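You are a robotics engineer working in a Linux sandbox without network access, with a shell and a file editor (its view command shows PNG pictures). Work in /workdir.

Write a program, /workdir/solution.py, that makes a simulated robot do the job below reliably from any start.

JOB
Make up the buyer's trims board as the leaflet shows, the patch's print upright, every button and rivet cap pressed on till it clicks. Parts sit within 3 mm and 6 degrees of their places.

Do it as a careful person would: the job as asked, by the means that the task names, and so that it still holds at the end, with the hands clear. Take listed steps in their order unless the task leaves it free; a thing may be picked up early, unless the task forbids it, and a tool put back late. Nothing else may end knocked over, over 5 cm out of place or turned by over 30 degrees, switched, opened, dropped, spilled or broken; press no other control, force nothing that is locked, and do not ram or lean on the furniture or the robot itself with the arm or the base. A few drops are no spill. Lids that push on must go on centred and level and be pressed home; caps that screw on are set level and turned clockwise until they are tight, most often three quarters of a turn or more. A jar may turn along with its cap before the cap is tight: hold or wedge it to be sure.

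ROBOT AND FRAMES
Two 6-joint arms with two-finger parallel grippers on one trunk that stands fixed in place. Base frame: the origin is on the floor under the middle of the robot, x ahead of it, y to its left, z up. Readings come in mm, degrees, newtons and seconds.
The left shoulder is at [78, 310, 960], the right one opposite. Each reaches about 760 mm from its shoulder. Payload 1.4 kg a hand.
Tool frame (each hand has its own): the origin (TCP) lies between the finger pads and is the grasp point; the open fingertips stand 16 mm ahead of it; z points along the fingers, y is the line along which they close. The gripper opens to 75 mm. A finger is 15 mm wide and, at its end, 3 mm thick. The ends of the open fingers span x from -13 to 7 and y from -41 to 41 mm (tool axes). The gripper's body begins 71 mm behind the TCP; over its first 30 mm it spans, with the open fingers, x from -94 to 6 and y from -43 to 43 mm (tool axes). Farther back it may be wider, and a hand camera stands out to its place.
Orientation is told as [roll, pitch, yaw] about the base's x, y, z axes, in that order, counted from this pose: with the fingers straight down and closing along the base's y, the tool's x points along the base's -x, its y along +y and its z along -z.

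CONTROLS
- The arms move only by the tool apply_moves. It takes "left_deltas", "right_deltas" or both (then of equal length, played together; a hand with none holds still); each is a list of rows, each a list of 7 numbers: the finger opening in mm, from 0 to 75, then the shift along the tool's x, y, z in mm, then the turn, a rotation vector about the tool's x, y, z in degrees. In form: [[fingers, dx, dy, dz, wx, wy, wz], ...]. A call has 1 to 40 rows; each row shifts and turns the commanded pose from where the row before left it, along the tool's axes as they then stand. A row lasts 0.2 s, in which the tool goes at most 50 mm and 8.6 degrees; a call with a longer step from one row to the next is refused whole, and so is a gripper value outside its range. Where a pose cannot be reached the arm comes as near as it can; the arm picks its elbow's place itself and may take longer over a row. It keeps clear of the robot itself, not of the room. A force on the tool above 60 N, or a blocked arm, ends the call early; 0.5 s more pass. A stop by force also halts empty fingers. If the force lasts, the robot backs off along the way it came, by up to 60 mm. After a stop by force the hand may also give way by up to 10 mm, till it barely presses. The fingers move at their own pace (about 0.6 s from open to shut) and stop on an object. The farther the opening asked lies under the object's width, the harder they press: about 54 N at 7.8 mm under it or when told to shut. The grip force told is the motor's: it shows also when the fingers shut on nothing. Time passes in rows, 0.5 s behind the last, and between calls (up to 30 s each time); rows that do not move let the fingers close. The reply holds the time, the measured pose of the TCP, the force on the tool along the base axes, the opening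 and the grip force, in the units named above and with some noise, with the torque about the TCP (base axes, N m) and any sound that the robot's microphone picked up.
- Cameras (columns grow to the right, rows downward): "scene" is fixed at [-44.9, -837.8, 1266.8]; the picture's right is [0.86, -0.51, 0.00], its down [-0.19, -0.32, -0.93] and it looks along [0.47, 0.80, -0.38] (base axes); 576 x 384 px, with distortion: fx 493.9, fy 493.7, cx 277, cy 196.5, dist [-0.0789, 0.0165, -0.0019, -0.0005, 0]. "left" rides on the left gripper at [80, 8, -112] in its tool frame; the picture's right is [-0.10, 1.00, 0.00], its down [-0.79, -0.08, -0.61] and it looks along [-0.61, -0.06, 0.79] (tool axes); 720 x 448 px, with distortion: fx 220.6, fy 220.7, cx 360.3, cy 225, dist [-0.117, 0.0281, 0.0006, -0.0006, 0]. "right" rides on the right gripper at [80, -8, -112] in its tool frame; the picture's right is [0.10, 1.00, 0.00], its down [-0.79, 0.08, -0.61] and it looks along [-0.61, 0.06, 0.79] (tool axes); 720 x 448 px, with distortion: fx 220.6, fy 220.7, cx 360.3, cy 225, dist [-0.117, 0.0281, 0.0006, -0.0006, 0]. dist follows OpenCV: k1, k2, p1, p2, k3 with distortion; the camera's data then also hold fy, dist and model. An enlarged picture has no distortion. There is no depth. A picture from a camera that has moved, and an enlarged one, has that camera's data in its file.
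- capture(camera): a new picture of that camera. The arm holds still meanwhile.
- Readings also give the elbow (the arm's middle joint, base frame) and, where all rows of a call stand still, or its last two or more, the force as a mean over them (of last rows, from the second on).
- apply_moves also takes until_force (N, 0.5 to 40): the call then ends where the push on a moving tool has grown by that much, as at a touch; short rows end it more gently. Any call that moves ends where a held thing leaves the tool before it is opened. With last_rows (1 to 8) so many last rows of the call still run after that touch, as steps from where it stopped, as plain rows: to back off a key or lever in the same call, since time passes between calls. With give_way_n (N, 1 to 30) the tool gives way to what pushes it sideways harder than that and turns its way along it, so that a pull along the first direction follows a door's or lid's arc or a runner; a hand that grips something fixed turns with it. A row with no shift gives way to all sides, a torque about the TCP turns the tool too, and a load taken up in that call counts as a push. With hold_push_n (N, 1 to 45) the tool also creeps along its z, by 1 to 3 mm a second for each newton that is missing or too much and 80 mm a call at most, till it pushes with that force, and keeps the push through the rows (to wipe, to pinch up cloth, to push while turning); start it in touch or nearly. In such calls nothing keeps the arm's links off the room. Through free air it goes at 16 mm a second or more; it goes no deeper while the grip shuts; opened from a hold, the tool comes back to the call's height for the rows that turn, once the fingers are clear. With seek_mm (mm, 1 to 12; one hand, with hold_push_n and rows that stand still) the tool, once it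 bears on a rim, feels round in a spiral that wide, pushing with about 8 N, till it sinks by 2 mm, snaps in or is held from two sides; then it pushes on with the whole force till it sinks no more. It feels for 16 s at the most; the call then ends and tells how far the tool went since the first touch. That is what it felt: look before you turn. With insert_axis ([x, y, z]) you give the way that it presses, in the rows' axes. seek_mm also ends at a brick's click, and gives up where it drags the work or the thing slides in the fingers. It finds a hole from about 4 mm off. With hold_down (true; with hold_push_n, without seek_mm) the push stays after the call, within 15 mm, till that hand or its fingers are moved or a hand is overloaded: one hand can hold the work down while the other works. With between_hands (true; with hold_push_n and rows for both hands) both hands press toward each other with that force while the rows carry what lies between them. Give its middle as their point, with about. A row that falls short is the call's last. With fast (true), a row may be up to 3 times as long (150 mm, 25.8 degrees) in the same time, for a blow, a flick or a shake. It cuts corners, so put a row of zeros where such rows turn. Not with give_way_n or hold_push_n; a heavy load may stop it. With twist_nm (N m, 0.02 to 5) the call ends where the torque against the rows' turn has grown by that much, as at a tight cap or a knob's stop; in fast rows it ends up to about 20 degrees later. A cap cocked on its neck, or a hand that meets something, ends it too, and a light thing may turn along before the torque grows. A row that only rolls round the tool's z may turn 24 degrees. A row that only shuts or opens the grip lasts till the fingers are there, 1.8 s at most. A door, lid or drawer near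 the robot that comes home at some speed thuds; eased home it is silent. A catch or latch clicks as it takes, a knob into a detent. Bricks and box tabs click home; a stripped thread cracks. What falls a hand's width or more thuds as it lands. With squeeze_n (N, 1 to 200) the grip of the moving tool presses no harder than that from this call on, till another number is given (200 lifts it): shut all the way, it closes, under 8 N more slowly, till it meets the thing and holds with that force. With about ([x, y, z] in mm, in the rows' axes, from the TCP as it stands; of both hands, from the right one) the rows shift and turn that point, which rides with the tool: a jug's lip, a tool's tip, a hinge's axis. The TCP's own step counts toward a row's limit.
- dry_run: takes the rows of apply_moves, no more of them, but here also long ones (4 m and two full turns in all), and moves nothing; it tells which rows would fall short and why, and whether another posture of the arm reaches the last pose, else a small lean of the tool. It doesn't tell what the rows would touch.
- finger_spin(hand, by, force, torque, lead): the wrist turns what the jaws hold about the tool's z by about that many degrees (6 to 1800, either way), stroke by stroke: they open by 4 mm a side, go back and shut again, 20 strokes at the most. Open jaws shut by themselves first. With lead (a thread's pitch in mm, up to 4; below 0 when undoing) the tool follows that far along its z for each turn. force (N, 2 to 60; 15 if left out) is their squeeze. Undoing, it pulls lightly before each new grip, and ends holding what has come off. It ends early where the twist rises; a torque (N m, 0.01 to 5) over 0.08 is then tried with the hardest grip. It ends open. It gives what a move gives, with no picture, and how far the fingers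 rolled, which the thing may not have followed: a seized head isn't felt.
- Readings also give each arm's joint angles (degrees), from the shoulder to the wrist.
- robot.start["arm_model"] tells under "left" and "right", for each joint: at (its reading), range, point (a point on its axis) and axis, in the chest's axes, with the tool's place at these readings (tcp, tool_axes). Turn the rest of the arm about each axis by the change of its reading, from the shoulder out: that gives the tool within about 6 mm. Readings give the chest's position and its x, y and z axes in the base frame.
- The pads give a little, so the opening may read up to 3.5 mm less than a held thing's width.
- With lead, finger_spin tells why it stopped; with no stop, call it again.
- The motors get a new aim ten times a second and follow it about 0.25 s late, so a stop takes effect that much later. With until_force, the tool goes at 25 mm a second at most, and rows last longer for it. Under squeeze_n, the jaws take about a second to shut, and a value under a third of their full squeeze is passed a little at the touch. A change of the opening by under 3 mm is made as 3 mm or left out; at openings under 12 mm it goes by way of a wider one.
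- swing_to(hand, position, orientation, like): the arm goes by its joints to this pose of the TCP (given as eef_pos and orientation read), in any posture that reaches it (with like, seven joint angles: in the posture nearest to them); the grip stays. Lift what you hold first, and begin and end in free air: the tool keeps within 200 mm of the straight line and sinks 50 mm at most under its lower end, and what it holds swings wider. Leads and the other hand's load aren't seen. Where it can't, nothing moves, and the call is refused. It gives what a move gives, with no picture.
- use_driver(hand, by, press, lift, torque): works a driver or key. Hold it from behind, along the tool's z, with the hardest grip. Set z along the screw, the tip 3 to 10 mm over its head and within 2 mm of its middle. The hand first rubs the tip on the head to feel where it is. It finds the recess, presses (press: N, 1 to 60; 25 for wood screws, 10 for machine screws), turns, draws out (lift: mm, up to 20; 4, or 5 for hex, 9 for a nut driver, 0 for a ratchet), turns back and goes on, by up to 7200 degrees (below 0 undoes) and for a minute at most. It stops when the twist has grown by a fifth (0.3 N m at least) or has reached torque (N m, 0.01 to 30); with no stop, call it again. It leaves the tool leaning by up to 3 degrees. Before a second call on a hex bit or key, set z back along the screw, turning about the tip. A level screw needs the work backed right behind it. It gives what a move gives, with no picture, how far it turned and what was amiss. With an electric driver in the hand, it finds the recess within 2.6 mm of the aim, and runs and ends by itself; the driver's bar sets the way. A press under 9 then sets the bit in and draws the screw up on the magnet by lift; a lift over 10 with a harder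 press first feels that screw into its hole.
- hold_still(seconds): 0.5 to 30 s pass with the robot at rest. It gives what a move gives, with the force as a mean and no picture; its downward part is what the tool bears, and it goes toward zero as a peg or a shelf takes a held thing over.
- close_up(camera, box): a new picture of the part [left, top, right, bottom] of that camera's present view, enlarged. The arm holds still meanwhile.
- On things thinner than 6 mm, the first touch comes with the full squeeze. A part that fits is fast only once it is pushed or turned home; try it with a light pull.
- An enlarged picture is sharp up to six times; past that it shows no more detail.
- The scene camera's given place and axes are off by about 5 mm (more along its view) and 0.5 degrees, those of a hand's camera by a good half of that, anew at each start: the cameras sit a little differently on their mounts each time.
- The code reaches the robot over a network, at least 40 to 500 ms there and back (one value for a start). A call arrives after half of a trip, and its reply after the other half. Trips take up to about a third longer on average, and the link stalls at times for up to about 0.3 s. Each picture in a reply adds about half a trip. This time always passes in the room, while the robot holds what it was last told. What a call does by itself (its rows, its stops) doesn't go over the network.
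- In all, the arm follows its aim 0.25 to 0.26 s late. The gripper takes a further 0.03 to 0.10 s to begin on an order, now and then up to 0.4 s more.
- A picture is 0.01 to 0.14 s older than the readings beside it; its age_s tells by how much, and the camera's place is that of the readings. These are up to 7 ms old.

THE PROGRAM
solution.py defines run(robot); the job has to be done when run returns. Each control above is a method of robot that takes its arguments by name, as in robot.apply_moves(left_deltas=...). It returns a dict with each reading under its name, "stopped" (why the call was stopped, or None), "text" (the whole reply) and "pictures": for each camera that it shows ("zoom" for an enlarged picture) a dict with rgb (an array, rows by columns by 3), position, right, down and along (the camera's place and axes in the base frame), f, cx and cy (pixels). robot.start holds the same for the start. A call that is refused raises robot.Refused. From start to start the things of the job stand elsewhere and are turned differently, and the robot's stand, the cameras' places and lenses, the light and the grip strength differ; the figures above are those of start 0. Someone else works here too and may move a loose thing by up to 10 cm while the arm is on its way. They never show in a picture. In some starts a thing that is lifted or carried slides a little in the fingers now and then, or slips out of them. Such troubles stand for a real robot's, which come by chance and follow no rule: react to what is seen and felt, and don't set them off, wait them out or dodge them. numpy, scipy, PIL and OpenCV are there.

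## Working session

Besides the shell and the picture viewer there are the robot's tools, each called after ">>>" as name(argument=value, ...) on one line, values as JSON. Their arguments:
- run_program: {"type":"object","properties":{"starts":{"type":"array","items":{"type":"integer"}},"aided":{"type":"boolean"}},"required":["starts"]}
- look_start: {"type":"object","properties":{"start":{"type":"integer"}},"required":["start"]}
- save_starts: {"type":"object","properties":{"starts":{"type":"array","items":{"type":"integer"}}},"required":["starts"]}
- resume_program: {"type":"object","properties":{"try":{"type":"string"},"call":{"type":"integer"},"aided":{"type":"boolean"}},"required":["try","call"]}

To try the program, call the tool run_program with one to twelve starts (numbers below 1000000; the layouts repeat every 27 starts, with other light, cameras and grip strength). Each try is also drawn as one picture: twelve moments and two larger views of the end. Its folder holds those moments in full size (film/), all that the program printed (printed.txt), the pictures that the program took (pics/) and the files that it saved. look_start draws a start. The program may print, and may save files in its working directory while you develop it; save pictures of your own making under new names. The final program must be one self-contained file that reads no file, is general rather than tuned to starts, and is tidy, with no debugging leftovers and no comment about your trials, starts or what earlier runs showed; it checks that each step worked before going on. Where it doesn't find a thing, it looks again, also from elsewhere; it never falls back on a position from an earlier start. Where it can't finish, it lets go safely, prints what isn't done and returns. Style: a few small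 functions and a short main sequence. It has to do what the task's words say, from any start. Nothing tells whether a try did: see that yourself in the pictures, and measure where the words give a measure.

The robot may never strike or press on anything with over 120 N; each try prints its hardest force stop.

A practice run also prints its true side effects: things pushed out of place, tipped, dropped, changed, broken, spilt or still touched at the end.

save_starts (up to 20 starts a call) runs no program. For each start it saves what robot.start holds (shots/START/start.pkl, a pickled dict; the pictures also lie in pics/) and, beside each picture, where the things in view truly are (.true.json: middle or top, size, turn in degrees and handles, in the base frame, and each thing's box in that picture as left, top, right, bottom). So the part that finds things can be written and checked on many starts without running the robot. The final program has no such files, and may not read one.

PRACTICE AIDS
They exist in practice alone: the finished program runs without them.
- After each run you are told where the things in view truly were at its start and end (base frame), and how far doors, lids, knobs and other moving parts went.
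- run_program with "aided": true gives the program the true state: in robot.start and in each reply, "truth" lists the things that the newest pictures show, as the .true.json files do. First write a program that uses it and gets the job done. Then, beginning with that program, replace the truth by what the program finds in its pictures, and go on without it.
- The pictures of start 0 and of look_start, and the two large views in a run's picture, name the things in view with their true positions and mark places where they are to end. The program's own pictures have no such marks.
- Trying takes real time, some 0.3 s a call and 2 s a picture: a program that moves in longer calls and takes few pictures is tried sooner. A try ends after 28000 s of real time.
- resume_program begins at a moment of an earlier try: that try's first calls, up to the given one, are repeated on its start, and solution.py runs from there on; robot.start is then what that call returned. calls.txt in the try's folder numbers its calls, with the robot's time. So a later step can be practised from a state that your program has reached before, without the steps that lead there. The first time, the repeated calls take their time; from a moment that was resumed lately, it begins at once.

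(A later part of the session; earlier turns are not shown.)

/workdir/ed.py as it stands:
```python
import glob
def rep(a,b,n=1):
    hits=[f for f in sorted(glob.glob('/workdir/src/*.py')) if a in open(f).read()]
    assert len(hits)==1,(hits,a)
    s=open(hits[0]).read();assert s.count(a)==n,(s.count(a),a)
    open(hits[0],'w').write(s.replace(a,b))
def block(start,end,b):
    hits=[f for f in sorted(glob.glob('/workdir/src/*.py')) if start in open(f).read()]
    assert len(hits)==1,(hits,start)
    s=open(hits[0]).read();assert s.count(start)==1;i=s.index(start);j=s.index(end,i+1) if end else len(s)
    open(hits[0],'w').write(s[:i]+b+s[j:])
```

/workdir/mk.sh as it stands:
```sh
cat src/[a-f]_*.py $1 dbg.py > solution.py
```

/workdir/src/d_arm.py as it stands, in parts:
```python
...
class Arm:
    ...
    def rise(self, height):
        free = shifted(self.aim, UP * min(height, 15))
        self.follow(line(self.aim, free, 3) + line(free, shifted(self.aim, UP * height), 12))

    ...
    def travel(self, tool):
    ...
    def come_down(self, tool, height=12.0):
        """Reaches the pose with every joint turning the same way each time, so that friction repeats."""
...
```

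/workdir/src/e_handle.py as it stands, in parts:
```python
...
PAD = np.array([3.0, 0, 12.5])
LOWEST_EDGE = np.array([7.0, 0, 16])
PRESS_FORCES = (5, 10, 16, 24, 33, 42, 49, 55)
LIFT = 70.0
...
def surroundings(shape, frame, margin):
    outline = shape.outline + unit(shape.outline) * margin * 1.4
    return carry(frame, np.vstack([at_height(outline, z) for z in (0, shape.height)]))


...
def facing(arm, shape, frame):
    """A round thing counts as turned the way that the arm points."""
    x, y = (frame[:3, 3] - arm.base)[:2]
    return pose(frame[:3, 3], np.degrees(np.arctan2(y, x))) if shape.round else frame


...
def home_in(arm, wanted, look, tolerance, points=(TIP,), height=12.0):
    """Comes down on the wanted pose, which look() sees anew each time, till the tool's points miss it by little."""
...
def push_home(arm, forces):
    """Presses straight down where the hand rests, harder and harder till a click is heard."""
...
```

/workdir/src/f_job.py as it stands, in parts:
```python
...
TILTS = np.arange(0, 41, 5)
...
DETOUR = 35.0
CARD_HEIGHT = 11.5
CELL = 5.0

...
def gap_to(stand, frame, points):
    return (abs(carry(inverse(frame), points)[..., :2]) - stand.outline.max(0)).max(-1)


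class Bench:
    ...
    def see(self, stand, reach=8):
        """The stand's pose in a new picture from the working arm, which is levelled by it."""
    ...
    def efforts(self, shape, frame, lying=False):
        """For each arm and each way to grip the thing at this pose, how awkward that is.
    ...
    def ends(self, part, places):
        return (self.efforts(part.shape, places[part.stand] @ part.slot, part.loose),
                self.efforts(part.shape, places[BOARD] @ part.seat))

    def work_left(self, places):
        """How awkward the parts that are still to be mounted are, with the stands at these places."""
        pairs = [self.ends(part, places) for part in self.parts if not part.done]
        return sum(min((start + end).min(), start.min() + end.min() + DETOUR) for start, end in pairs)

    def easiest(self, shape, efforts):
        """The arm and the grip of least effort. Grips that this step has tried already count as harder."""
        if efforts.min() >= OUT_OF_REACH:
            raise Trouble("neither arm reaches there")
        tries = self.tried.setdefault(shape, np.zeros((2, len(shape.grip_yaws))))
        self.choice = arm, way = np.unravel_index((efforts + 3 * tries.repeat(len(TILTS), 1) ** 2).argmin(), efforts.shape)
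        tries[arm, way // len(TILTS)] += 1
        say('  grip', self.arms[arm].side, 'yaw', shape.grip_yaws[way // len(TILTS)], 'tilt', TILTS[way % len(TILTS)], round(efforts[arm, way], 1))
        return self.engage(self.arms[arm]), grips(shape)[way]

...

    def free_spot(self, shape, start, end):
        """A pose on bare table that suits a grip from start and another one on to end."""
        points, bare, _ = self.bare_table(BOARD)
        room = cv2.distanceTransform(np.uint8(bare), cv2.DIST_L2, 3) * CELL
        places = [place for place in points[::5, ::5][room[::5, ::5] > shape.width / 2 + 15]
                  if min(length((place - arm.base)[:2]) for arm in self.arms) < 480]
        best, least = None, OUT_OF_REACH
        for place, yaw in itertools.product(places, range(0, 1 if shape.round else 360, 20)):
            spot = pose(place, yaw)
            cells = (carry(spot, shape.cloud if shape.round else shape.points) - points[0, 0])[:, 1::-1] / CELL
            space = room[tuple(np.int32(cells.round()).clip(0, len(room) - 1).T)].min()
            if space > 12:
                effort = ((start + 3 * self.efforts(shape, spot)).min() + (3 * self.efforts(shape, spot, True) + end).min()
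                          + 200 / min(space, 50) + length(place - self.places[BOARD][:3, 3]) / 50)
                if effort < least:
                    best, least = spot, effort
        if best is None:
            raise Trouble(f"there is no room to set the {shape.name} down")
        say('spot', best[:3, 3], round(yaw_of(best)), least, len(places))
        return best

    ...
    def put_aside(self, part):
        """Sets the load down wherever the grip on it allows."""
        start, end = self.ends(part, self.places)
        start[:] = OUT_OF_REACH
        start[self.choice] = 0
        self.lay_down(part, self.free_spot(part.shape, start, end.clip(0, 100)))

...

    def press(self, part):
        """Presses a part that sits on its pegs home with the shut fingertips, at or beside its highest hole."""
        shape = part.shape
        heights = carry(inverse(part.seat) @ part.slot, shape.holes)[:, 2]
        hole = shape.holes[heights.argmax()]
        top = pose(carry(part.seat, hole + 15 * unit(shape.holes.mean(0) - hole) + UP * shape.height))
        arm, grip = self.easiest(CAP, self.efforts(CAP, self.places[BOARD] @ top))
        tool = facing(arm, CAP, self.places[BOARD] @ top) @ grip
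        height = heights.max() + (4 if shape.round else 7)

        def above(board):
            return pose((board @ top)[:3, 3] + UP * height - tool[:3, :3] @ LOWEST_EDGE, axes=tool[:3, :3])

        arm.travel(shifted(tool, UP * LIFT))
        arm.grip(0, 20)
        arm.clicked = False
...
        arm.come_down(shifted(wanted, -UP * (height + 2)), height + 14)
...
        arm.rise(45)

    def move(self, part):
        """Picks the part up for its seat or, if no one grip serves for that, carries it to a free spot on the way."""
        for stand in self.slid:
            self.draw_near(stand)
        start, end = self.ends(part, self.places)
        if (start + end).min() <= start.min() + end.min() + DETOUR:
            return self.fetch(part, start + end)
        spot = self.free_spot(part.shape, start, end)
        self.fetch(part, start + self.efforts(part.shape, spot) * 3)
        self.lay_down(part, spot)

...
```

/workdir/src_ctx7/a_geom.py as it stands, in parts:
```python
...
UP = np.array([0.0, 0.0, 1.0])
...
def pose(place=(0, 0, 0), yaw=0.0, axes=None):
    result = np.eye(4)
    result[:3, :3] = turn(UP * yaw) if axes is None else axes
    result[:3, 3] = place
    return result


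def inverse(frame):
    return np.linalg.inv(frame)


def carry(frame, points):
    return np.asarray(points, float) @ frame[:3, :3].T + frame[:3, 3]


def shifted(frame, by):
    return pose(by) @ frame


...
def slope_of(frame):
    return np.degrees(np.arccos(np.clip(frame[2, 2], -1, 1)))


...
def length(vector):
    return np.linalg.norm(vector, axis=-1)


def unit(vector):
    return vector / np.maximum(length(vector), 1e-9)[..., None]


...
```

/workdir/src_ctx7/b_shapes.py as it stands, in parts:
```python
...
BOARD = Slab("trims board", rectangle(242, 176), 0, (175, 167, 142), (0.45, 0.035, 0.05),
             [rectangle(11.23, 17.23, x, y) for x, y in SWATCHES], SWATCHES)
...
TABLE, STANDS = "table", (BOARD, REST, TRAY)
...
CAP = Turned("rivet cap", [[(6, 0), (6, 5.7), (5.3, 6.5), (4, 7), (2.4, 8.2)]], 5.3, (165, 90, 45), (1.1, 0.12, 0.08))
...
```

View /tmp/a.png

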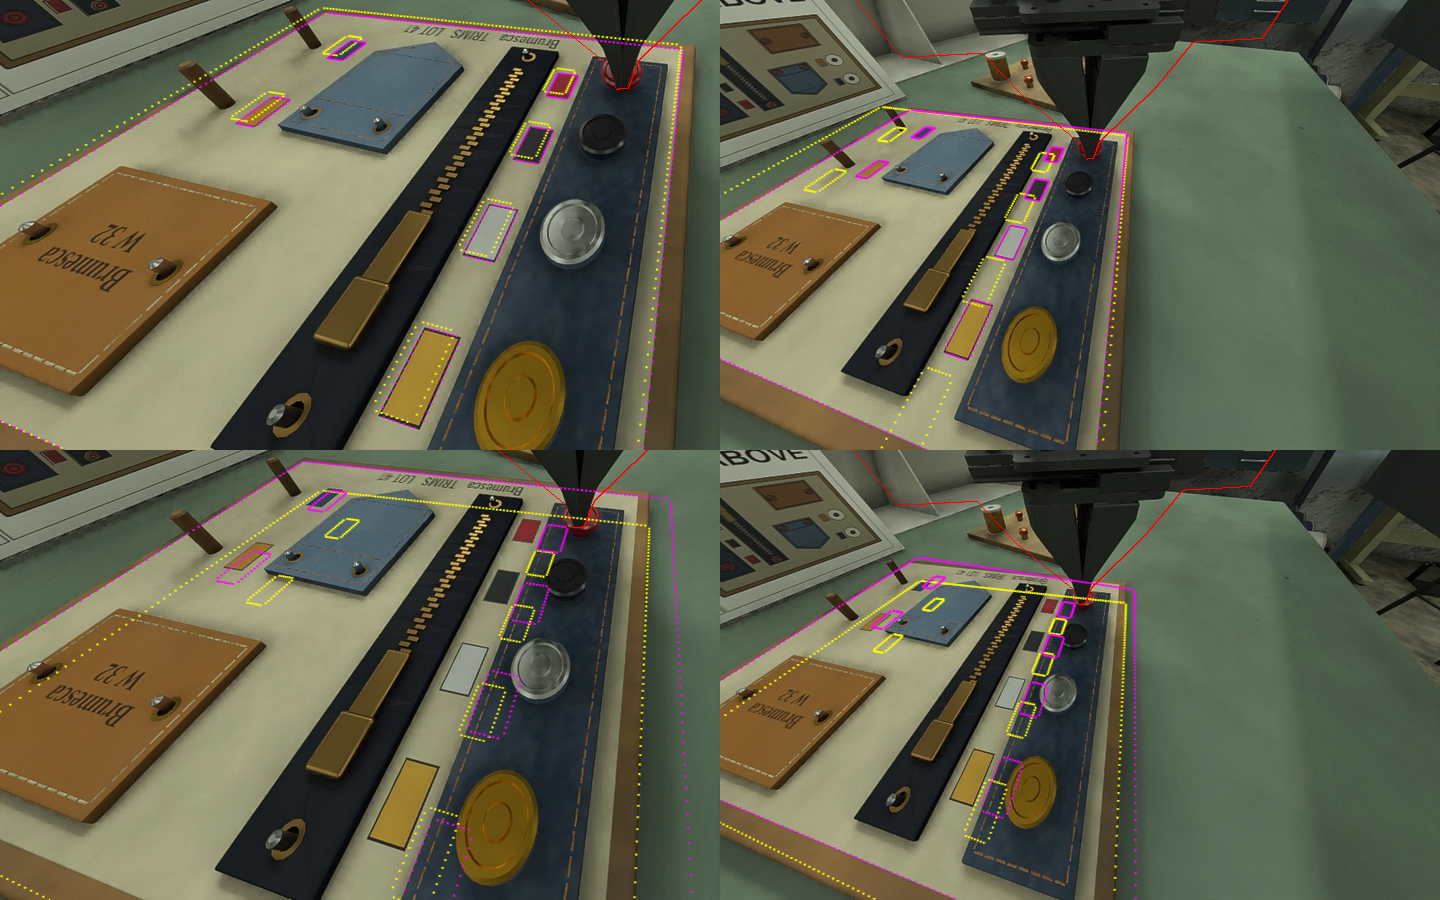

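```bash
cd /workdir && python3 - <<'E'
from ed import *
rep("LOWEST_EDGE = np.array([7.0, 0, 16])\n","")
block("    def press(self, part):","    def move(",'''    def press(self, part):
        """Presses a part that sits on its pegs home with the shut fingertips, at or beside its highest hole.

        Upright fingers press with the flat of their ends; the more they lean, the more it is with their rear edge.
        """
        shape = part.shape
        heights = carry(inverse(part.seat) @ part.slot, shape.holes)[:, 2]
        hole = shape.holes[heights.argmax()]
        top = pose(carry(part.seat, hole + 15 * unit(shape.holes.mean(0) - hole) + UP * shape.height))
        arm, grip = self.easiest(CAP, self.efforts(CAP, self.places[BOARD] @ top) + np.tile(TILTS / 6, len(CAP.grip_yaws)))
        tool = facing(arm, CAP, self.places[BOARD] @ top) @ grip
        contact = (min(3 + (180 - slope_of(grip)) / 4, 7), 0, 16)
        height = heights.max() + (4 if shape.round else 7)

        def above(board):
            return pose((board @ top)[:3, 3] + UP * height - tool[:3, :3] @ contact, axes=tool[:3, :3])

        arm.travel(shifted(tool, UP * LIFT))
        arm.grip(0, 20)
        arm.clicked = False
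        wanted = home_in(arm, above(self.see(BOARD, 35)), lambda: above(self.see(BOARD)), (1, 1.2, 3))
        arm.come_down(shifted(wanted, -UP * (height + 2)), height + 14)
        push_home(arm, PRESS_FORCES[:6 + part.presses] if part.clicks else (4,))
        arm.rise(45)

''')
block("    def work_left(self, places):","    def easiest(",'''    def work_left(self, places):
        """How awkward the parts that are still to be mounted are, with the stands at these places."""
        pairs = [self.ends(part, places) for part in self.parts if not part.done]
        gaps = [gap_to(stand, places[stand], surroundings(part.shape, part.slot, 0)).min()
                for stand in STANDS for part in self.parts if part.stand is TABLE]
        crowding = sum(max(FINGER_ROOM - gap, 0) ** 2 / 3 for gap in gaps)
        return crowding + sum(min((start + end).min(), start.min() + end.min() + DETOUR) for start, end in pairs)

''')
rep("CARD_HEIGHT = 11.5\n","FINGER_ROOM = 35.0\nCARD_HEIGHT = 11.5\n")
rep('''    def free_spot(self, shape, start, end):
        """A pose on bare table that suits a grip from start and another one on to end."""''','''    def free_spot(self, shape, start, end, berth=0):
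        """A pose on bare table that suits a grip from start and another one on to end, if possible berth away from the board."""''')
rep('''                effort = ((start + 3 * self.efforts(shape, spot)).min() + (3 * self.efforts(shape, spot, True) + end).min()
                          + 200 / min(space, 50) + length(place - self.places[BOARD][:3, 3]) / 50)''','''                gap = gap_to(BOARD, self.places[BOARD], place)
                effort = ((start + 3 * self.efforts(shape, spot)).min() + (3 * self.efforts(shape, spot, True) + end).min()
                          + 200 / min(space, 50) + gap / 50 + max(berth - gap, 0) / 4)''')
rep("start, end.clip(0, 100)))","start, end.clip(0, 100), 170))")
E
python3 clean.py; sh mk.sh
```

```text
once: ['run']
1332 lines; longest 132
```

```bash
cd /workdir && python3 - <<'E'
import glob,re
n=0
for f in sorted(glob.glob('runs/0[34]*/log.txt')):
    k=0;name='';L=open(f).read().split('\n');
    if any('=====' in l for l in L): n+=1
    for i,l in enumerate(L):
        b=l.partition('] ')[2].strip()
        if b.startswith('=====') and 'work' not in b: name=b.split()[1]
        if b.startswith('gripped'): k+=1
        if b.startswith('TEXT') and ('left the tool' in b or 'thud' in b): print(f[5:-8],l.split(']')[0],name,'grip',k,b[5:60])
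print(n)
E
```

```text
033_start18 [58/234 zip grip 6 apply_moves stopped in row 13 (left hand): the held thi
033_start9 [41/146 pocket grip 3 apply_moves heard: thud
037_start11 [25/105 pocket grip 1 swing_to heard: thud
037_start14 [45/156 pocket grip 2 apply_moves stopped in row 3 (left hand): the held thin
037_start20 [24/119 pocket grip 2 apply_moves stopped in row 23 (right hand): the held th
037_start22 [45/172 pocket grip 3 apply_moves stopped in row 22 (left hand): the held thi
037_start24 [26/112 pocket grip 1 apply_moves stopped in row 1 (left hand): the held thin
037_start24 [45/147 pocket grip 2 apply_moves stopped in row 3 (left hand): the held thin
037_start24 [89/268 pocket grip 3 apply_moves stopped in row 3 (right hand): the held thi
037_start24 [104/298 pocket grip 3 apply_moves stopped in row 3 (left hand): the held thin
037_start24 [134/383 pocket grip 4 apply_moves stopped in row 3 (left hand): the held thin
037_start24 [165/475 pocket grip 6 apply_moves stopped in row 4 (left hand): the held thin
037_start24 [215/635 pocket grip 8 apply_moves stopped in row 2 (right hand): the held thi
037_start26 [43/151 pocket grip 2 apply_moves stopped in row 21 (left hand): the held thi
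040_start117 [31/127 pocket grip 2 apply_moves stopped in row 22 (left hand): the held thi
040_start117 [64/223 pocket grip 3 apply_moves stopped in row 23 (left hand): the held thi
043_start203 [41/135 pocket grip 1 apply_moves stopped in row 3 (left hand): the held thin
043_start203 [42/144 pocket grip 1 apply_moves heard: thud, thud
043_start209 [25/110 pocket grip 1 apply_moves stopped in row 3 (right hand): the held thi
043_start211 [45/157 pocket grip 2 apply_moves stopped in row 3 (left hand): the held thin
047_start230 [279/772 pocket grip 4 apply_moves stopped in row 3 (left hand): the held thin
047_start234 [96/370 fly grip 9 swing_to stopped (left hand): the held thing left the t
047_start240 [39/154 pocket grip 2 apply_moves stopped in row 2 (right hand): the held thi
88
```

>>> run_program(starts=[230,243,247,249,252,253,254,256,257,258,263,266])

```text
start 230: the program ran to its end; ended at 1615 s after 1038 calls; force stops 0; side effects: none; picture: runs/049_start230/film.png
truly, at the start (base frame, mm): trims board middle [543.0, -37.0, 767.0], turned 89.0 degrees; button fly sample middle [646.0, 337.0, 767.0], turned -103.0 degrees; zip sample middle [631.0, 274.0, 769.0], turned -103.0 degrees; waistband patch middle [663.0, 180.0, 767.0], turned -103.0 degrees; pocket sample middle [570.0, 202.0, 767.0], turned -103.0 degrees; sample spool middle [541.0, -233.0, 775.0], turned -75.0 degrees; sample spool middle [580.0, -377.0, 775.0], turned -75.0 degrees; fly button middle [461.0, -358.0, 770.0], turned -75.0 degrees; fly button middle [435.0, -261.0, 770.0], turned -75.0 degrees; fly button middle [474.0, -406.0, 770.0], turned -75.0 degrees; fly button middle [448.0, -310.0, 770.0], turned -75.0 degrees; rivet board middle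 [512.0, -318.0, 758.0], turned -75.0 degrees
truly, at the end (base frame, mm): trims board middle [529.0, -24.0, 767.0], turned 88.0 degrees; button fly sample middle [519.0, -118.0, 762.0], turned 88.0 degrees; zip sample middle [522.0, -64.0, 764.0], turned 88.0 degrees; waistband patch middle [475.0, 33.0, 762.0], turned 89.0 degrees; pocket sample middle [560.0, -3.0, 762.0], turned 87.0 degrees; sample spool middle [537.0, 68.0, 778.0], turned -40.0 degrees; sample spool middle [585.0, 67.0, 778.0], turned -26.0 degrees; fly button middle [465.0, -115.0, 770.0], turned -38.0 degrees; fly button middle [501.0, -117.0, 770.0], turned -56.0 degrees; fly button middle [537.0, -118.0, 770.0], turned -37.0 degrees; fly button middle [573.0, -119.0, 770.0], turned -53.0 degrees; rivet cap middle [454.0, -61.0, 769.0], turned -49.0 degrees; rivet cap middle [588.0, -66.0, 769.0], turned -50.0 degrees; rivet cap middle [475.0, 5.0, 769.0], turned -28.0 degrees; rivet cap middle [477.0, 62.0, 769.0], turned -17.0 degrees; rivet cap middle [535.0, -21.0, 769.0], turned -44.0 degrees
The board is made up.

start 243: the program ran to its end; ended at 1428 s after 854 calls; force stops 0; side effects: none; picture: runs/049_start243/film.png
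truly, at the start (base frame, mm): trims board middle [541.0, 96.0, 761.0], turned -95.0 degrees; button fly sample middle [490.0, 488.0, 761.0], turned -70.0 degrees; zip sample middle [512.0, 427.0, 763.0], turned -70.0 degrees; waistband patch middle [590.0, 366.0, 761.0], turned -70.0 degrees; pocket sample middle [504.0, 335.0, 761.0], turned -70.0 degrees; sample spool middle [526.0, -124.0, 769.0], turned -101.0 degrees; sample spool middle [498.0, -272.0, 769.0], turned -101.0 degrees; fly button middle [399.0, -203.0, 764.0], turned -101.0 degrees; fly button middle [418.0, -104.0, 764.0], turned -101.0 degrees; fly button middle [390.0, -252.0, 764.0], turned -101.0 degrees; fly button middle [408.0, -154.0, 764.0], turned -101.0 degrees; rivet cap middle [453.0, -213.0, 763.0], turned -101.0 degrees; rivet cap middle [444.0, -262.0, 763.0], turned -101.0 degrees; rivet board middle [463.0, -189.0, 752.0], turned -101.0 degrees; sample rest middle [519.0, 408.0, 750.0], turned -70.0 degrees
truly, at the end (base frame, mm): trims board middle [532.0, 88.0, 761.0], turned -89.0 degrees; button fly sample middle [536.0, 182.0, 756.0], turned -89.0 degrees; zip sample middle [536.0, 128.0, 758.0], turned -90.0 degrees; waistband patch middle [587.0, 34.0, 756.0], turned -89.0 degrees; pocket sample middle [502.0, 66.0, 756.0], turned -89.0 degrees; sample spool middle [527.0, -4.0, 772.0], turned -72.0 degrees; sample spool middle [479.0, -5.0, 772.0], turned -47.0 degrees; fly button middle [590.0, 183.0, 764.0], turned -57.0 degrees; fly button middle [554.0, 182.0, 764.0], turned -71.0 degrees; fly button middle [518.0, 182.0, 764.0], turned -42.0 degrees; fly button middle [482.0, 181.0, 764.0], turned -56.0 degrees; rivet cap middle [604.0, 129.0, 762.0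], turned -70.0 degrees; rivet cap middle [470.0, 127.0, 762.0], turned -50.0 degrees; rivet cap middle [587.0, 62.0, 762.0], turned -60.0 degrees; rivet cap middle [588.0, 5.0, 762.0], turned -58.0 degrees; rivet cap middle [526.0, 85.0, 762.0], turned -62.0 degrees
The board is made up.

start 247: the program ran to its end; ended at 1081 s after 636 calls; force stops 0; side effects: none; picture: runs/049_start247/film.png
truly, at the start (base frame, mm): trims board middle [438.0, 222.0, 762.0], turned -87.0 degrees; button fly sample middle [367.0, 599.0, 762.0], turned -110.0 degrees; zip sample middle [345.0, 538.0, 764.0], turned -110.0 degrees; waistband patch middle [365.0, 441.0, 762.0], turned -110.0 degrees; pocket sample middle [280.0, 473.0, 762.0], turned -110.0 degrees; sample spool middle [473.0, 22.0, 770.0], turned -72.0 degrees; sample spool middle [520.0, -120.0, 770.0], turned -72.0 degrees; fly button middle [400.0, -107.0, 766.0], turned -72.0 degrees; fly button middle [369.0, -12.0, 766.0], turned -72.0 degrees; fly button middle [415.0, -154.0, 766.0], turned -72.0 degrees; fly button middle [384.0, -59.0, 766.0], turned -72.0 degrees; sample rest middle [338.0, 519.0, 752.0], turned -110.0 degrees; leaflet middle [676.0, 333.0, 876.0], turned -84.0 degrees; rivet board middle [449.0, -64.0, 753.0], turned -72.0 degrees
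truly, at the end (base frame, mm): trims board middle [359.0, 190.0, 762.0], turned -87.0 degrees; button fly sample middle [360.0, 285.0, 757.0], turned -87.0 degrees; zip sample middle [362.0, 231.0, 759.0], turned -87.0 degrees; waistband patch middle [416.0, 138.0, 757.0], turned -87.0 degrees; pocket sample middle [330.0, 167.0, 757.0], turned -88.0 degrees; sample spool middle [359.0, 98.0, 773.0], turned -75.0 degrees; sample spool middle [310.0, 96.0, 773.0], turned -40.0 degrees; fly button middle [414.0, 287.0, 765.0], turned -23.0 degrees; fly button middle [378.0, 286.0, 765.0], turned -27.0 degrees; fly button middle [342.0, 284.0, 765.0], turned -23.0 degrees; fly button middle [307.0, 282.0, 765.0], turned -29.0 degrees; rivet cap middle [430.0, 234.0, 764.0], turned -46.0 degrees; rivet cap middle [296.0, 227.0, 764.0], turned -51.0 degrees; rivet cap middle [354.0, 187.0, 764.0], turned -59.0 degrees; sample rest middle [338.0, 519.0, 752.0], turned -110.0 degrees; seat bush middle [391.0, 739.0, 757.0], turned -84.0 degrees
The board is made up.

start 249: the program ran to its end; ended at 1465 s after 885 calls; force stops 0; side effects: none; picture: runs/049_start249/film.png
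truly, at the start (base frame, mm): trims board middle [520.0, 43.0, 760.0], turned 147.0 degrees; button fly sample middle [581.0, 398.0, 760.0], turned -113.0 degrees; zip sample middle [555.0, 338.0, 762.0], turned -113.0 degrees; waistband patch middle [571.0, 240.0, 760.0], turned -113.0 degrees; pocket sample middle [484.0, 277.0, 760.0], turned -113.0 degrees; sample spool middle [441.0, -151.0, 768.0], turned -87.0 degrees; sample spool middle [450.0, -300.0, 768.0], turned -87.0 degrees; fly button middle [337.0, -257.0, 764.0], turned -87.0 degrees; fly button middle [331.0, -157.0, 764.0], turned -87.0 degrees; fly button middle [340.0, -307.0, 764.0], turned -87.0 degrees; fly button middle [334.0, -207.0, 764.0], turned -87.0 degrees; rivet cap middle [386.0, -154.0, 763.0], turned -87.0 degrees; rivet cap middle [389.0, -204.0, 763.0], turned -87.0 degrees; rivet cap middle [392.0, -254.0, 763.0], turned -87.0 degrees; rivet cap middle [395.0, -304.0, 763.0], turned -87.0 degrees; rivet board middle [395.0, -229.0, 751.0], turned -87.0 degrees
truly, at the end (base frame, mm): trims board middle [518.0, 46.0, 760.0], turned 152.0 degrees; button fly sample middle [599.0, -5.0, 755.0], turned 152.0 degrees; zip sample middle [550.0, 22.0, 757.0], turned 152.0 degrees; waistband patch middle [443.0, 23.0, 755.0], turned 152.0 degrees; pocket sample middle [512.0, 82.0, 755.0], turned 154.0 degrees; sample spool middle [440.0, 94.0, 771.0], turned -49.0 degrees; sample spool middle [462.0, 136.0, 771.0], turned -27.0 degrees; fly button middle [573.0, -51.0, 763.0], turned -65.0 degrees; fly button middle [590.0, -19.0, 763.0], turned -79.0 degrees; fly button middle [607.0, 12.0, 763.0], turned -45.0 degrees; fly button middle [624.0, 44.0, 763.0], turned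 -63.0 degrees; rivet cap middle [520.0, -37.0, 762.0], turned -69.0 degrees; rivet cap middle [582.0, 81.0, 762.0], turned -58.0 degrees; rivet cap middle [469.0, 10.0, 762.0], turned -47.0 degrees; rivet cap middle [419.0, 36.0, 762.0], turned -28.0 degrees; rivet cap middle [519.0, 53.0, 762.0], turned -57.0 degrees
The board is made up.

start 252: the program ran to its end; ended at 1828 s after 974 calls; force stops 0; side effects: none; picture: runs/049_start252/film.png
truly, at the start (base frame, mm): trims board middle [352.0, -28.0, 750.0], turned 79.0 degrees; button fly sample middle [540.0, 347.0, 750.0], turned -91.0 degrees; zip sample middle [539.0, 282.0, 752.0], turned -91.0 degrees; waistband patch middle [589.0, 197.0, 750.0], turned -91.0 degrees; pocket sample middle [496.0, 199.0, 750.0], turned -91.0 degrees; sample spool middle [444.0, -244.0, 758.0], turned -110.0 degrees; sample spool middle [394.0, -385.0, 758.0], turned -110.0 degrees; fly button middle [307.0, -301.0, 753.0], turned -110.0 degrees; fly button middle [341.0, -207.0, 753.0], turned -110.0 degrees; fly button middle [290.0, -348.0, 753.0], turned -110.0 degrees; fly button middle [324.0, -254.0, 753.0], turned -110.0 degrees; rivet cap middle [376.0, -273.0, 752.0], turned -110.0 degrees; rivet cap middle [359.0, -320.0, 752.0], turned -110.0 degrees; rivet cap middle [342.0, -367.0, 752.0], turned -110.0 degrees; rivet board middle [372.0, -298.0, 741.0], turned -110.0 degrees; sample rest middle [538.0, 262.0, 739.0], turned -91.0 degrees
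truly, at the end (base frame, mm): trims board middle [353.0, -28.0, 750.0], turned 79.0 degrees; button fly sample middle [329.0, -120.0, 745.0], turned 79.0 degrees; zip sample middle [339.0, -66.0, 747.0], turned 78.0 degrees; waistband patch middle [310.0, 38.0, 745.0], turned 79.0 degrees; pocket sample middle [388.0, -12.0, 745.0], turned 79.0 degrees; sample spool middle [378.0, 62.0, 761.0], turned -71.0 degrees; sample spool middle [425.0, 52.0, 761.0], turned -51.0 degrees; fly button middle [276.0, -108.0, 753.0], turned -69.0 degrees; fly button middle [311.0, -115.0, 753.0], turned -92.0 degrees; fly button middle [346.0, -122.0, 753.0], turned -66.0 degrees; fly button middle [382.0, -130.0, 753.0], turned -92.0 degrees; rivet cap middle [274.0, -53.0, 752.0], turned -74.0 degrees; rivet cap middle [405.0, -79.0, 752.0], turned -81.0 degrees; rivet cap middle [305.0, 9.0, 752.0], turned -52.0 degrees; rivet cap middle [316.0, 65.0, 752.0], turned -39.0 degrees; rivet cap middle [360.0, -26.0, 752.0], turned -68.0 degrees
The board is made up.

start 253: the simulator could not run this start; take another

start 254: the program ran to its end; ended at 1435 s after 859 calls; force stops 0; side effects: none; picture: runs/049_start254/film.png
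truly, at the start (base frame, mm): trims board middle [451.0, 104.0, 760.0], turned -176.0 degrees; button fly sample middle [531.0, 466.0, 760.0], turned -65.0 degrees; zip sample middle [558.0, 407.0, 762.0], turned -65.0 degrees; waistband patch middle [640.0, 352.0, 760.0], turned -65.0 degrees; pocket sample middle [558.0, 314.0, 760.0], turned -65.0 degrees; sample spool middle [480.0, -99.0, 768.0], turned -99.0 degrees; sample spool middle [456.0, -247.0, 768.0], turned -99.0 degrees; fly button middle [355.0, -180.0, 763.0], turned -99.0 degrees; fly button middle [371.0, -81.0, 763.0], turned -99.0 degrees; fly button middle [347.0, -229.0, 763.0], turned -99.0 degrees; fly button middle [363.0, -130.0, 763.0], turned -99.0 degrees; rivet cap middle [426.0, -90.0, 762.0], turned -99.0 degrees; rivet cap middle [418.0, -139.0, 762.0], turned -99.0 degrees; rivet cap middle [409.0, -189.0, 762.0], turned -99.0 degrees; rivet cap middle [401.0, -238.0, 762.0], turned -99.0 degrees; rivet cap middle [472.0, -148.0, 762.0], turned -99.0 degrees
truly, at the end (base frame, mm): trims board middle [448.0, 109.0, 760.0], turned -176.0 degrees; button fly sample middle [542.0, 110.0, 755.0], turned -176.0 degrees; zip sample middle [488.0, 106.0, 757.0], turned -176.0 degrees; waistband patch middle [397.0, 49.0, 755.0], turned -176.0 degrees; pocket sample middle [424.0, 135.0, 755.0], turned -176.0 degrees; sample spool middle [356.0, 108.0, 771.0], turned -72.0 degrees; sample spool middle [352.0, 156.0, 771.0], turned -53.0 degrees; fly button middle [546.0, 56.0, 763.0], turned -67.0 degrees; fly button middle [544.0, 92.0, 763.0], turned -75.0 degrees; fly button middle [541.0, 127.0, 763.0], turned -56.0 degrees; fly button middle [538.0, 163.0, 763.0], turned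 -47.0 degrees; rivet cap middle [493.0, 39.0, 762.0], turned -94.0 degrees; rivet cap middle [484.0, 172.0, 762.0], turned -65.0 degrees; rivet cap middle [426.0, 52.0, 762.0], turned -78.0 degrees; rivet cap middle [369.0, 48.0, 762.0], turned -62.0 degrees; rivet cap middle [445.0, 114.0, 762.0], turned -75.0 degrees
The board is made up.

start 256: the program ran to its end; ended at 1502 s after 902 calls; force stops 0; side effects: none; picture: runs/049_start256/film.png
truly, at the start (base frame, mm): trims board middle [502.0, 105.0, 762.0], turned -87.0 degrees; button fly sample middle [542.0, 484.0, 762.0], turned -127.0 degrees; zip sample middle [503.0, 433.0, 764.0], turned -127.0 degrees; waistband patch middle [493.0, 335.0, 762.0], turned -127.0 degrees; pocket sample middle [422.0, 390.0, 762.0], turned -127.0 degrees; sample spool middle [576.0, -143.0, 770.0], turned -112.0 degrees; sample spool middle [520.0, -282.0, 770.0], turned -112.0 degrees; fly button middle [436.0, -195.0, 766.0], turned -112.0 degrees; fly button middle [474.0, -102.0, 766.0], turned -112.0 degrees; fly button middle [418.0, -241.0, 766.0], turned -112.0 degrees; fly button middle [455.0, -148.0, 766.0], turned -112.0 degrees; sample rest middle [491.0, 417.0, 752.0], turned -127.0 degrees; rivet board middle [501.0, -194.0, 753.0], turned -112.0 degrees
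truly, at the end (base frame, mm): trims board middle [505.0, 108.0, 762.0], turned -77.0 degrees; button fly sample middle [488.0, 200.0, 757.0], turned -77.0 degrees; zip sample middle [501.0, 148.0, 759.0], turned -77.0 degrees; waistband patch middle [570.0, 67.0, 757.0], turned -77.0 degrees; pocket sample middle [482.0, 82.0, 757.0], turned -78.0 degrees; sample spool middle [519.0, 17.0, 773.0], turned -75.0 degrees; sample spool middle [472.0, 6.0, 773.0], turned -56.0 degrees; fly button middle [542.0, 213.0, 765.0], turned -63.0 degrees; fly button middle [507.0, 205.0, 765.0], turned -71.0 degrees; fly button middle [472.0, 197.0, 765.0], turned -52.0 degrees; fly button middle [437.0, 189.0, 765.0], turned -59.0 degrees; rivet cap middle [567.0, 163.0, 764.0], turned -73.0 degrees; rivet cap middle [436.0, 133.0, 764.0], turned -60.0 degrees; rivet cap middle [564.0, 95.0, 764.0], turned -68.0 degrees; rivet cap middle [577.0, 39.0, 764.0], turned -67.0 degrees; rivet cap middle [499.0, 104.0, 764.0], turned -74.0 degrees
The board is made up.

start 257: the program ran to its end; ended at 1447 s after 959 calls; force stops 0; side effects: none; picture: runs/049_start257/film.png
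truly, at the start (base frame, mm): trims board middle [543.0, -37.0, 767.0], turned 89.0 degrees; button fly sample middle [646.0, 337.0, 767.0], turned -103.0 degrees; zip sample middle [631.0, 274.0, 769.0], turned -103.0 degrees; waistband patch middle [663.0, 180.0, 767.0], turned -103.0 degrees; pocket sample middle [570.0, 202.0, 767.0], turned -103.0 degrees; sample spool middle [541.0, -233.0, 775.0], turned -75.0 degrees; sample spool middle [580.0, -377.0, 775.0], turned -75.0 degrees; fly button middle [461.0, -358.0, 770.0], turned -75.0 degrees; fly button middle [435.0, -261.0, 770.0], turned -75.0 degrees; fly button middle [474.0, -406.0, 770.0], turned -75.0 degrees; fly button middle [448.0, -310.0, 770.0], turned -75.0 degrees; rivet board middle [512.0, -318.0, 758.0], turned -75.0 degrees
truly, at the end (base frame, mm): trims board middle [524.0, -26.0, 767.0], turned 82.0 degrees; button fly sample middle [505.0, -119.0, 762.0], turned 82.0 degrees; zip sample middle [512.0, -66.0, 764.0], turned 82.0 degrees; waistband patch middle [477.0, 36.0, 762.0], turned 82.0 degrees; pocket sample middle [559.0, -9.0, 762.0], turned 83.0 degrees; sample spool middle [542.0, 64.0, 778.0], turned -46.0 degrees; sample spool middle [590.0, 58.0, 778.0], turned -31.0 degrees; fly button middle [452.0, -111.0, 770.0], turned -43.0 degrees; fly button middle [488.0, -116.0, 770.0], turned -62.0 degrees; fly button middle [524.0, -121.0, 770.0], turned -43.0 degrees; fly button middle [559.0, -126.0, 770.0], turned -60.0 degrees; rivet cap middle [447.0, -56.0, 769.0], turned -51.0 degrees; rivet cap middle [579.0, -74.0, 769.0], turned -56.0 degrees; rivet cap middle [474.0, 7.0, 769.0], turned -39.0 degrees; rivet cap middle [481.0, 64.0, 769.0], turned -32.0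 degrees; rivet cap middle [531.0, -24.0, 769.0], turned -43.0 degrees
The board is made up.

start 258: the simulator could not run this start; take another

start 263: the program ran to its end; ended at 1190 s after 724 calls; force stops 0; side effects: none; picture: runs/049_start263/film.png
truly, at the start (base frame, mm): trims board middle [450.0, -10.0, 761.0], turned 13.0 degrees; button fly sample middle [448.0, 344.0, 761.0], turned -86.0 degrees; zip sample middle [452.0, 279.0, 763.0], turned -86.0 degrees; waistband patch middle [511.0, 199.0, 761.0], turned -86.0 degrees; pocket sample middle [417.0, 192.0, 761.0], turned -86.0 degrees; sample spool middle [584.0, -214.0, 769.0], turned -104.0 degrees; sample spool middle [549.0, -359.0, 769.0], turned -104.0 degrees; fly button middle [454.0, -285.0, 764.0], turned -104.0 degrees; fly button middle [477.0, -188.0, 764.0], turned -104.0 degrees; fly button middle [442.0, -333.0, 764.0], turned -104.0 degrees; fly button middle [465.0, -236.0, 764.0], turned -104.0 degrees; rivet board middle [518.0, -275.0, 752.0], turned -104.0 degrees; sample rest middle [454.0, 259.0, 751.0], turned -86.0 degrees
truly, at the end (base frame, mm): trims board middle [435.0, -15.0, 761.0], turned 15.0 degrees; button fly sample middle [342.0, -34.0, 756.0], turned 15.0 degrees; zip sample middle [394.0, -19.0, 758.0], turned 15.0 degrees; waistband patch middle [474.0, 51.0, 756.0], turned 14.0 degrees; pocket sample middle [463.0, -38.0, 756.0], turned 14.0 degrees; sample spool middle [526.0, 3.0, 772.0], turned -80.0 degrees; sample spool middle [538.0, -43.0, 772.0], turned -64.0 degrees; fly button middle [329.0, 19.0, 764.0], turned -55.0 degrees; fly button middle [338.0, -16.0, 764.0], turned -72.0 degrees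; fly button middle [347.0, -51.0, 764.0], turned -53.0 degrees; fly button middle [356.0, -86.0, 764.0], turned -75.0 degrees; rivet cap middle [378.0, 45.0, 763.0], turned -65.0 degrees; rivet cap middle [412.0, -84.0, 763.0], turned -77.0 degrees; rivet cap middle [447.0, 45.0, 763.0], turned -55.0 degrees; rivet cap middle [502.0, 59.0, 763.0], turned -49.0 degrees; rivet cap middle [439.0, -20.0, 763.0], turned -70.0 degrees
The board is made up.

start 266: the program ran to its end; ended at 1365 s after 854 calls; force stops 0; side effects: none; picture: runs/049_start266/film.png
truly, at the start (base frame, mm): trims board middle [544.0, 129.0, 754.0], turned -95.0 degrees; button fly sample middle [530.0, 506.0, 754.0], turned -92.0 degrees; zip sample middle [528.0, 441.0, 756.0], turned -92.0 degrees; waistband patch middle [577.0, 356.0, 754.0], turned -92.0 degrees; pocket sample middle [482.0, 359.0, 754.0], turned -92.0 degrees; sample spool middle [602.0, -80.0, 762.0], turned -103.0 degrees; sample spool middle [567.0, -226.0, 762.0], turned -103.0 degrees; fly button middle [472.0, -152.0, 758.0], turned -103.0 degrees; fly button middle [495.0, -55.0, 758.0], turned -103.0 degrees; fly button middle [460.0, -201.0, 758.0], turned -103.0 degrees; fly button middle [484.0, -103.0, 758.0], turned -103.0 degrees; rivet cap middle [549.0, -67.0, 757.0], turned -103.0 degrees; rivet cap middle [537.0, -116.0, 757.0], turned -103.0 degrees; rivet cap middle [526.0, -165.0, 757.0], turned -103.0 degrees; rivet cap middle [514.0, -213.0, 757.0], turned -103.0 degrees; rivet cap middle [591.0, -129.0, 757.0], turned -103.0 degrees
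truly, at the end (base frame, mm): trims board middle [499.0, 140.0, 754.0], turned -129.0 degrees; button fly sample middle [562.0, 209.0, 749.0], turned -129.0 degrees; zip sample middle [528.0, 167.0, 751.0], turned -129.0 degrees; waistband patch middle [507.0, 62.0, 749.0], turned -129.0 degrees; pocket sample middle [465.0, 139.0, 749.0], turned -127.0 degrees; sample spool middle [437.0, 72.0, 765.0], turned -107.0 degrees; sample spool middle [400.0, 102.0, 765.0], turned -88.0 degrees; fly button middle [604.0, 176.0, 757.0], turned -99.0 degrees; fly button middle [576.0, 198.0, 757.0], turned -110.0 degrees; fly button middle [548.0, 221.0, 757.0], turned -83.0 degrees; fly button middle [520.0, 243.0, 757.0], turned -96.0 degrees; rivet cap middle [581.0, 126.0, 756.0], turned -112.0 degrees; rivet cap middle [476.0, 209.0, 756.0], turned -85.0 degrees; rivet cap middle [525.0, 85.0, 756.0], turned -100.0 degrees; rivet cap middle [490.0, 40.0, 756.0], turned -99.0 degrees; rivet cap middle [492.0, 141.0, 756.0], turned -62.0 degrees
The board is made up.
```

```bash
cd /workdir; ls -d runs/049*; ls runs/049_start253 runs/049_start258 2>&1 | head; python3 st.py 049 | head -12; python3 pr.py 049; for f in runs/04[79]*/log.txt; do echo -n "${f:5:12} "; grep -E "survey|slid |put back|= work" $f | sed 's/  */ /g' | sed -E 's/.*survey \[\(array\(\[0., 0., 0.\]\), 0\), \(array\((\[[^]]*\])\), (-?[0-9]+)\).*/S \1 \2/; s/.*slid (\[[^]]*\]) \[[^]]*\] (-?[0-9]+).*/\1 \2/; s/.*===== (work|put back) (trims|sample).*/| \1 \2/; s/\.[0-9]*//g' | tr '\n' ' '; echo; done
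```

```text
runs/049_start230
runs/049_start243
runs/049_start247
runs/049_start249
runs/049_start252
runs/049_start253
runs/049_start254
runs/049_start256
runs/049_start257
runs/049_start258
runs/049_start263
runs/049_start266
runs/049_start253:
bare0017.pkl
bare0045.pkl
bare0062.pkl
fit0001.pkl
fit0002.pkl
fit0003.pkl
fit0004.pkl
fit0005.pkl
fit0006.pkl
049_start230 g9 g15 g9 g9 P24 P16 P24 P24 P16 g15 | troubles 0
049_start243 P33 P33 P33 P42 g0 g9 g0 g9 g9 g4 | troubles 0
049_start247 g4 g9 g4 g15 g15 g9 g9 g9 g0 P16 | troubles 0
049_start249 P33 P33 g15 g0 P24 P16 g15 g15 g0 g0 | troubles 0
049_start252 g4 g9 g9 g4 P24 P16 g15 P33 P33 P24 | troubles 2
049_start253 P33 P24 g15 P16 P0 P33 P33 P33 P24 | troubles 0
049_start254 P24 P16 P24 P24 g15 P10 g9 g9 g0 g0 | troubles 0
049_start256 g4 g4 g9 g9 P42 P33 P33 P42 P33 P42 | troubles 0
049_start257 g15 g9 P16 g9 g0 g9 P5 g9 P5 g9 | troubles 0
049_start258 P33 P24 P42 P33 P33 P33 P42 P33 P33 P33 | troubles 0
049_start263 g9 g9 g9 g9 g15 g15 g15 g15 g0 g15 | troubles 0
049_start266 P16 g15 P24 g15 g15 P10 P16 g4 g0 g15 | troubles 0
button 0 9 fail [('243', 'l', [-0.6, 0.47], 42.0)]
button 5 1 fail []
button 10 3 fail [('249', 'r', [0.05, 0.18], 42.0), ('249', 'r', [0.71, -0.04], 55.0)]
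button 15 4 fail [('249', 'l', [-0.27, -0.42], 42.0)]
button 20 8 fail [('254', 'l', [-0.41, -0.46], 42.0), ('254', 'l', [0.35, -0.81], 42.0), ('258', 'l', [0.03, -0.69], 42.0)]
button 25 3 fail [('258', 'r', [-0.25, -0.19], 33.0)]
cap 0 19 fail []
cap 5 7 fail []
cap 10 6 fail []
cap 15 2 fail []
cap 20 1 fail []
cap 25 1 fail [('253', 'l', [-0.08, -0.71], 33.0)]
047_start217 S [448, 87, 762] 161 | work trims [-77 -23 -0 ] 161 | work sample [-57 3 -0 ] -85 | put back sample [54 -0 -0 ] -84 | put back trims [84 32 -0 ] 148 
047_start218 S [412, 120, 752] 164 | work trims [-45 -60 0 ] 163 | work trims [ -1 -85 0 ] 167 | put back trims [ 46 135 -0 ] 163 
047_start219 S [592, -59, 744] -93 | work trims [-188 3 -0 ] -93 | work sample [-43 -0 0 ] -86 | put back sample [38 0 -0 ] -85 | put back trims [184 0 0 ] -101 
047_start221 S [495, 45, 762] -78 | work trims [-100 -43 0 ] -78 | put back trims [97 50 -0 ] -76 
047_start223 S [534, 99, 742] -96 | work trims [-179 -26 -0 ] -95 | work sample [-84 -2 0 ] -88 | put back sample [36 6 0 ] -89 | put back trims [146 33 0 ] -117 
047_start224 S [433, 119, 759] 165 | work trims [-58 -19 -0 ] 164 | put back trims [66 28 -0 ] 153 
047_start228 S [ 566, -120, 758] -97 | work trims [-158 48 -0 ] -93 | work sample [-85 22 -0 ] -134 | put back sample [ 78 -13 -0 ] -133 | put back trims [157 -38 -0 ] -94 
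047_start230 S [542, -41, 759] 87 | work trims [-126 -40 -0 ] 90 | work trims [-48 -44 0 ] 90 | put back trims [163 50 -0 ] 98 
047_start232 S [455, 56, 743] -89 | work trims | work trims [-123 -48 -0 ] -89 | work sample [-84 3 -0 ] -97 | put back sample [12 -5 -0 ] -96 | put back trims [112 48 -0 ] -70 
047_start234 S [431, 139, 754] 11 | work trims [-61 -60 0 ] 9 | put back trims [56 67 -0 ] 14 
047_start235 S [340, 137, 758] 172 | work trims [ 18 -62 0 ] 174 | put back trims [-19 66 -0 ] 169 
047_start240 S [452, 13, 750] 20 | work trims [-19 -45 -0 ] 23 | put back trims [21 40 -0 ] 10 
049_start230 S [542, -41, 759] 87 | work trims [-120 -16 -0 ] 90 | work sample [-126 25 -0 ] -105 | put back sample [132 -18 -0 ] -104 | put back trims [124 17 -0 ] 89 
049_start243 S [542, 100, 754] -95 | work trims [-185 -48 -0 ] -94 | work sample [-44 -1 -0 ] -71 | put back sample [37 2 -0 ] -71 | put back trims [177 41 -0 ] -89 
049_start247 S [431, 221, 758] -86 
049_start249 S [513, 38, 759] 150 | work trims [-149 -3 -0 ] 154 | put back trims [145 4 -0 ] 153 
049_start252 S [357, -18, 742] 79 | work sample [-43 -1 0 ] -93 | put back sample | put back sample [ 2 -4 -0 ] -92 
049_start253 S [539, -45, 757] -109 | work trims [-128 -18 -0 ] -107 | work sample [-82 47 -0 ] -114 
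049_start254 S [448, 88, 759] -177 | work sample [-92 2 -0 ] -68 | put back sample [100 0 -0 ] -70 
049_start256 S [503, 83, 758] -90 | work trims [-151 -48 0 ] -91 | put back trims [151 51 -0 ] -80 
049_start257 S [543, -42, 759] 87 | work trims [-122 -17 -0 ] 90 | work sample [-130 23 -0 ] -105 | put back sample [150 -21 0 ] -105 | put back trims [118 16 -0 ] 83 
049_start258 S [434, 104, 757] 161 | work sample [-62 5 0 ] -113 
049_start263 S [450, -12, 757] 15 
049_start266 S [538, 136, 750] -92 | work trims [-207 -48 -0 ] -90 | work sample [-24 0 -0 ] -89 | put back trims [177 78 -0 ] -126 
```

```bash
cd /workdir && for s in 253 258; do tail -n 4 runs/049_start$s/log.txt | cut -c1-200; ls runs/049_start$s | grep -v -E "^(fit|bare)"; ls -l --time-style=full-iso runs/049_start$s/fit0001.pkl runs/049_start$s/log.txt | cut -c30-; done; grep -h TIME runs/049*/log.txt | cut -c1-200; df -h /workdir /tmp | cat; free -g; grep -A40 "put back trims" runs/049_start266/log.txt | sed 's/  */ /g' | cut -c1-120
```

```text
[239/811]   push 24 [-1.6  1.2 25.6] [370.  -50.3 783.5]
[239/814] ===== rivet cap [41. -6.]
[239/814]   grip right yaw 0 tilt 10 0.2
[241/823]   miss [ 0.08 -1.01 -0.27] 0.35
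lag.txt
log.txt
pics
printed.txt
solution.py
10 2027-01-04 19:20:21.969829682 +0000 runs/049_start253/fit0001.pkl
52 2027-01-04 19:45:15.299860599 +0000 runs/049_start253/log.txt
[244/825]   push 16 [ 2.5 -1.4 20.6] [396.4 121.2 785.8]
[244/826]   push 24 [-0.4 -0.3 27.3] [396.2 121.2 785.4]
[244/827] TEXT apply_moves heard: snap
[244/827]   push 33 [ 0.3 -0.1 33.2] [392.8 122.6 779. ]
lag.txt
log.txt
pics
printed.txt
solution.py
3 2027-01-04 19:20:14.066232829 +0000 runs/049_start258/fit0001.pkl
0 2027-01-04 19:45:07.515860271 +0000 runs/049_start258/log.txt
[327/1038] TIME 1388 {'swing_to': 65, 'n_swing_to': 87, 'apply_moves': 1084, 'n_apply_moves': 602, 'close_up': 180, 'n_close_up': 349}
[273/854] TIME 1328 {'swing_to': 52, 'n_swing_to': 69, 'apply_moves': 1044, 'n_apply_moves': 491, 'close_up': 185, 'n_close_up': 294}
[204/636] TIME 900 {'swing_to': 46, 'n_swing_to': 57, 'apply_moves': 665, 'n_apply_moves': 362, 'close_up': 146, 'n_close_up': 217}
[274/885] TIME 1440 {'swing_to': 54, 'n_swing_to': 72, 'apply_moves': 1179, 'n_apply_moves': 519, 'close_up': 166, 'n_close_up': 294}
[293/974] TIME 1454 {'swing_to': 79, 'n_swing_to': 90, 'apply_moves': 1100, 'n_apply_moves': 573, 'close_up': 223, 'n_close_up': 311}
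[285/859] TIME 1336 {'swing_to': 42, 'n_swing_to': 63, 'apply_moves': 1090, 'n_apply_moves': 494, 'close_up': 155, 'n_close_up': 302}
[284/902] TIME 1486 {'swing_to': 59, 'n_swing_to': 75, 'apply_moves': 1194, 'n_apply_moves': 522, 'close_up': 182, 'n_close_up': 305}
[303/959] TIME 1230 {'swing_to': 61, 'n_swing_to': 81, 'apply_moves': 935, 'n_apply_moves': 552, 'close_up': 172, 'n_close_up': 326}
[217/724] TIME 1072 {'swing_to': 52, 'n_swing_to': 64, 'apply_moves': 828, 'n_apply_moves': 416, 'close_up': 147, 'n_close_up': 244}
[284/854] TIME 1288 {'swing_to': 52, 'n_swing_to': 68, 'apply_moves': 1012, 'n_apply_moves': 482, 'close_up': 167, 'n_close_up': 304}
Filesystem      Size  Used Avail Use% Mounted on
/dev/vda        252G   18G   64G  22% /
/dev/vda        252G   18G   64G  22% /
               total        used        free      shared  buff/cache   available
Mem:               3           0           2           0           0           3
Swap:              0           0           0
[265/800] ===== put back trims board [-207.25 -48.17 0. ]
[266/810] way [180. 80. 0.]
[266/810] grip left yaw 0 tilt 10 0.3
[268/816] miss [1.56 0.57 0.97] 0.68
[269/818] miss [ 0.39 -0.82 0.58] 0.65
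[269/820] gripped [0.94 0.21 0.71] 11.2
[270/822] slide [ 0.98 0.92 -0.34] [ 5.31 4.48 -0. ] -95 [-3.5 0.8 4. ]
[271/824] slide [ 0.64 0.48 -0.45] [16.38 10.65 -0. ] -97 [-3.3 0.9 4.5]
[272/826] slide [ 0.41 0.63 -0.56] [30.21 17.3 -0. ] -101 [-4.3 -0.6 3.5]
[273/828] slide [ 0.57 0.94 -0.26] [43.3 23.38 -0. ] -104 [-3.8 -0.7 3.8]
[274/830] slide [ 0.65 0.54 -0.19] [56.29 29.71 -0. ] -107 [-4.4 -0.4 4.7]
[275/832] slide [ 0.68 0.52 -0.39] [66.05 34.01 -0. ] -106 [-5.5 -1.7 6. ]
[276/834] slide [ 1.29 0.5 -0.26] [77.38 39.08 -0. ] -109 [-5.2 0.2 5. ]
[277/836] slide [ 1.07 0.46 -0.14] [95.38 46.21 -0. ] -114 [-4.8 0.4 5.5]
[278/838] slide [ 0.69 0.34 -0. ] [107.58 51.38 -0. ] -118 [-5.8 -0.2 5.1]
[279/840] slide [ 0.84 0.27 -0.05] [120.88 55.54 -0. ] -121 [-5. -1.2 5.4]
[280/842] slide [ 0.95 0.47 -0.23] [136.98 61.37 -0. ] -124 [-4.4 0.7 4.3]
[281/844] slide [ 0.84 0.55 -0.46] [149.69 66.47 -0. ] -124 [-4.2 0.5 5. ]
[282/846] slide [ 0.61 0.31 -0.27] [164.87 72.88 -0. ] -125 [-5. -0.1 4.8]
[283/848] slide [ 0.99 0.65 -0.08] [177.72 78.22 -0. ] -126 [-2.5 -0.6 4.7]
[283/848] slid [177.72 78.22 -0. ] [ 0.99 0.65 -0.08] -126 [-2.5 -0.6 4.7]
[284/854] TIME 1288 {'swing_to': 52, 'n_swing_to': 68, 'apply_moves': 1012, 'n_apply_moves': 482, 'close_up': 167, 'n_cl
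```

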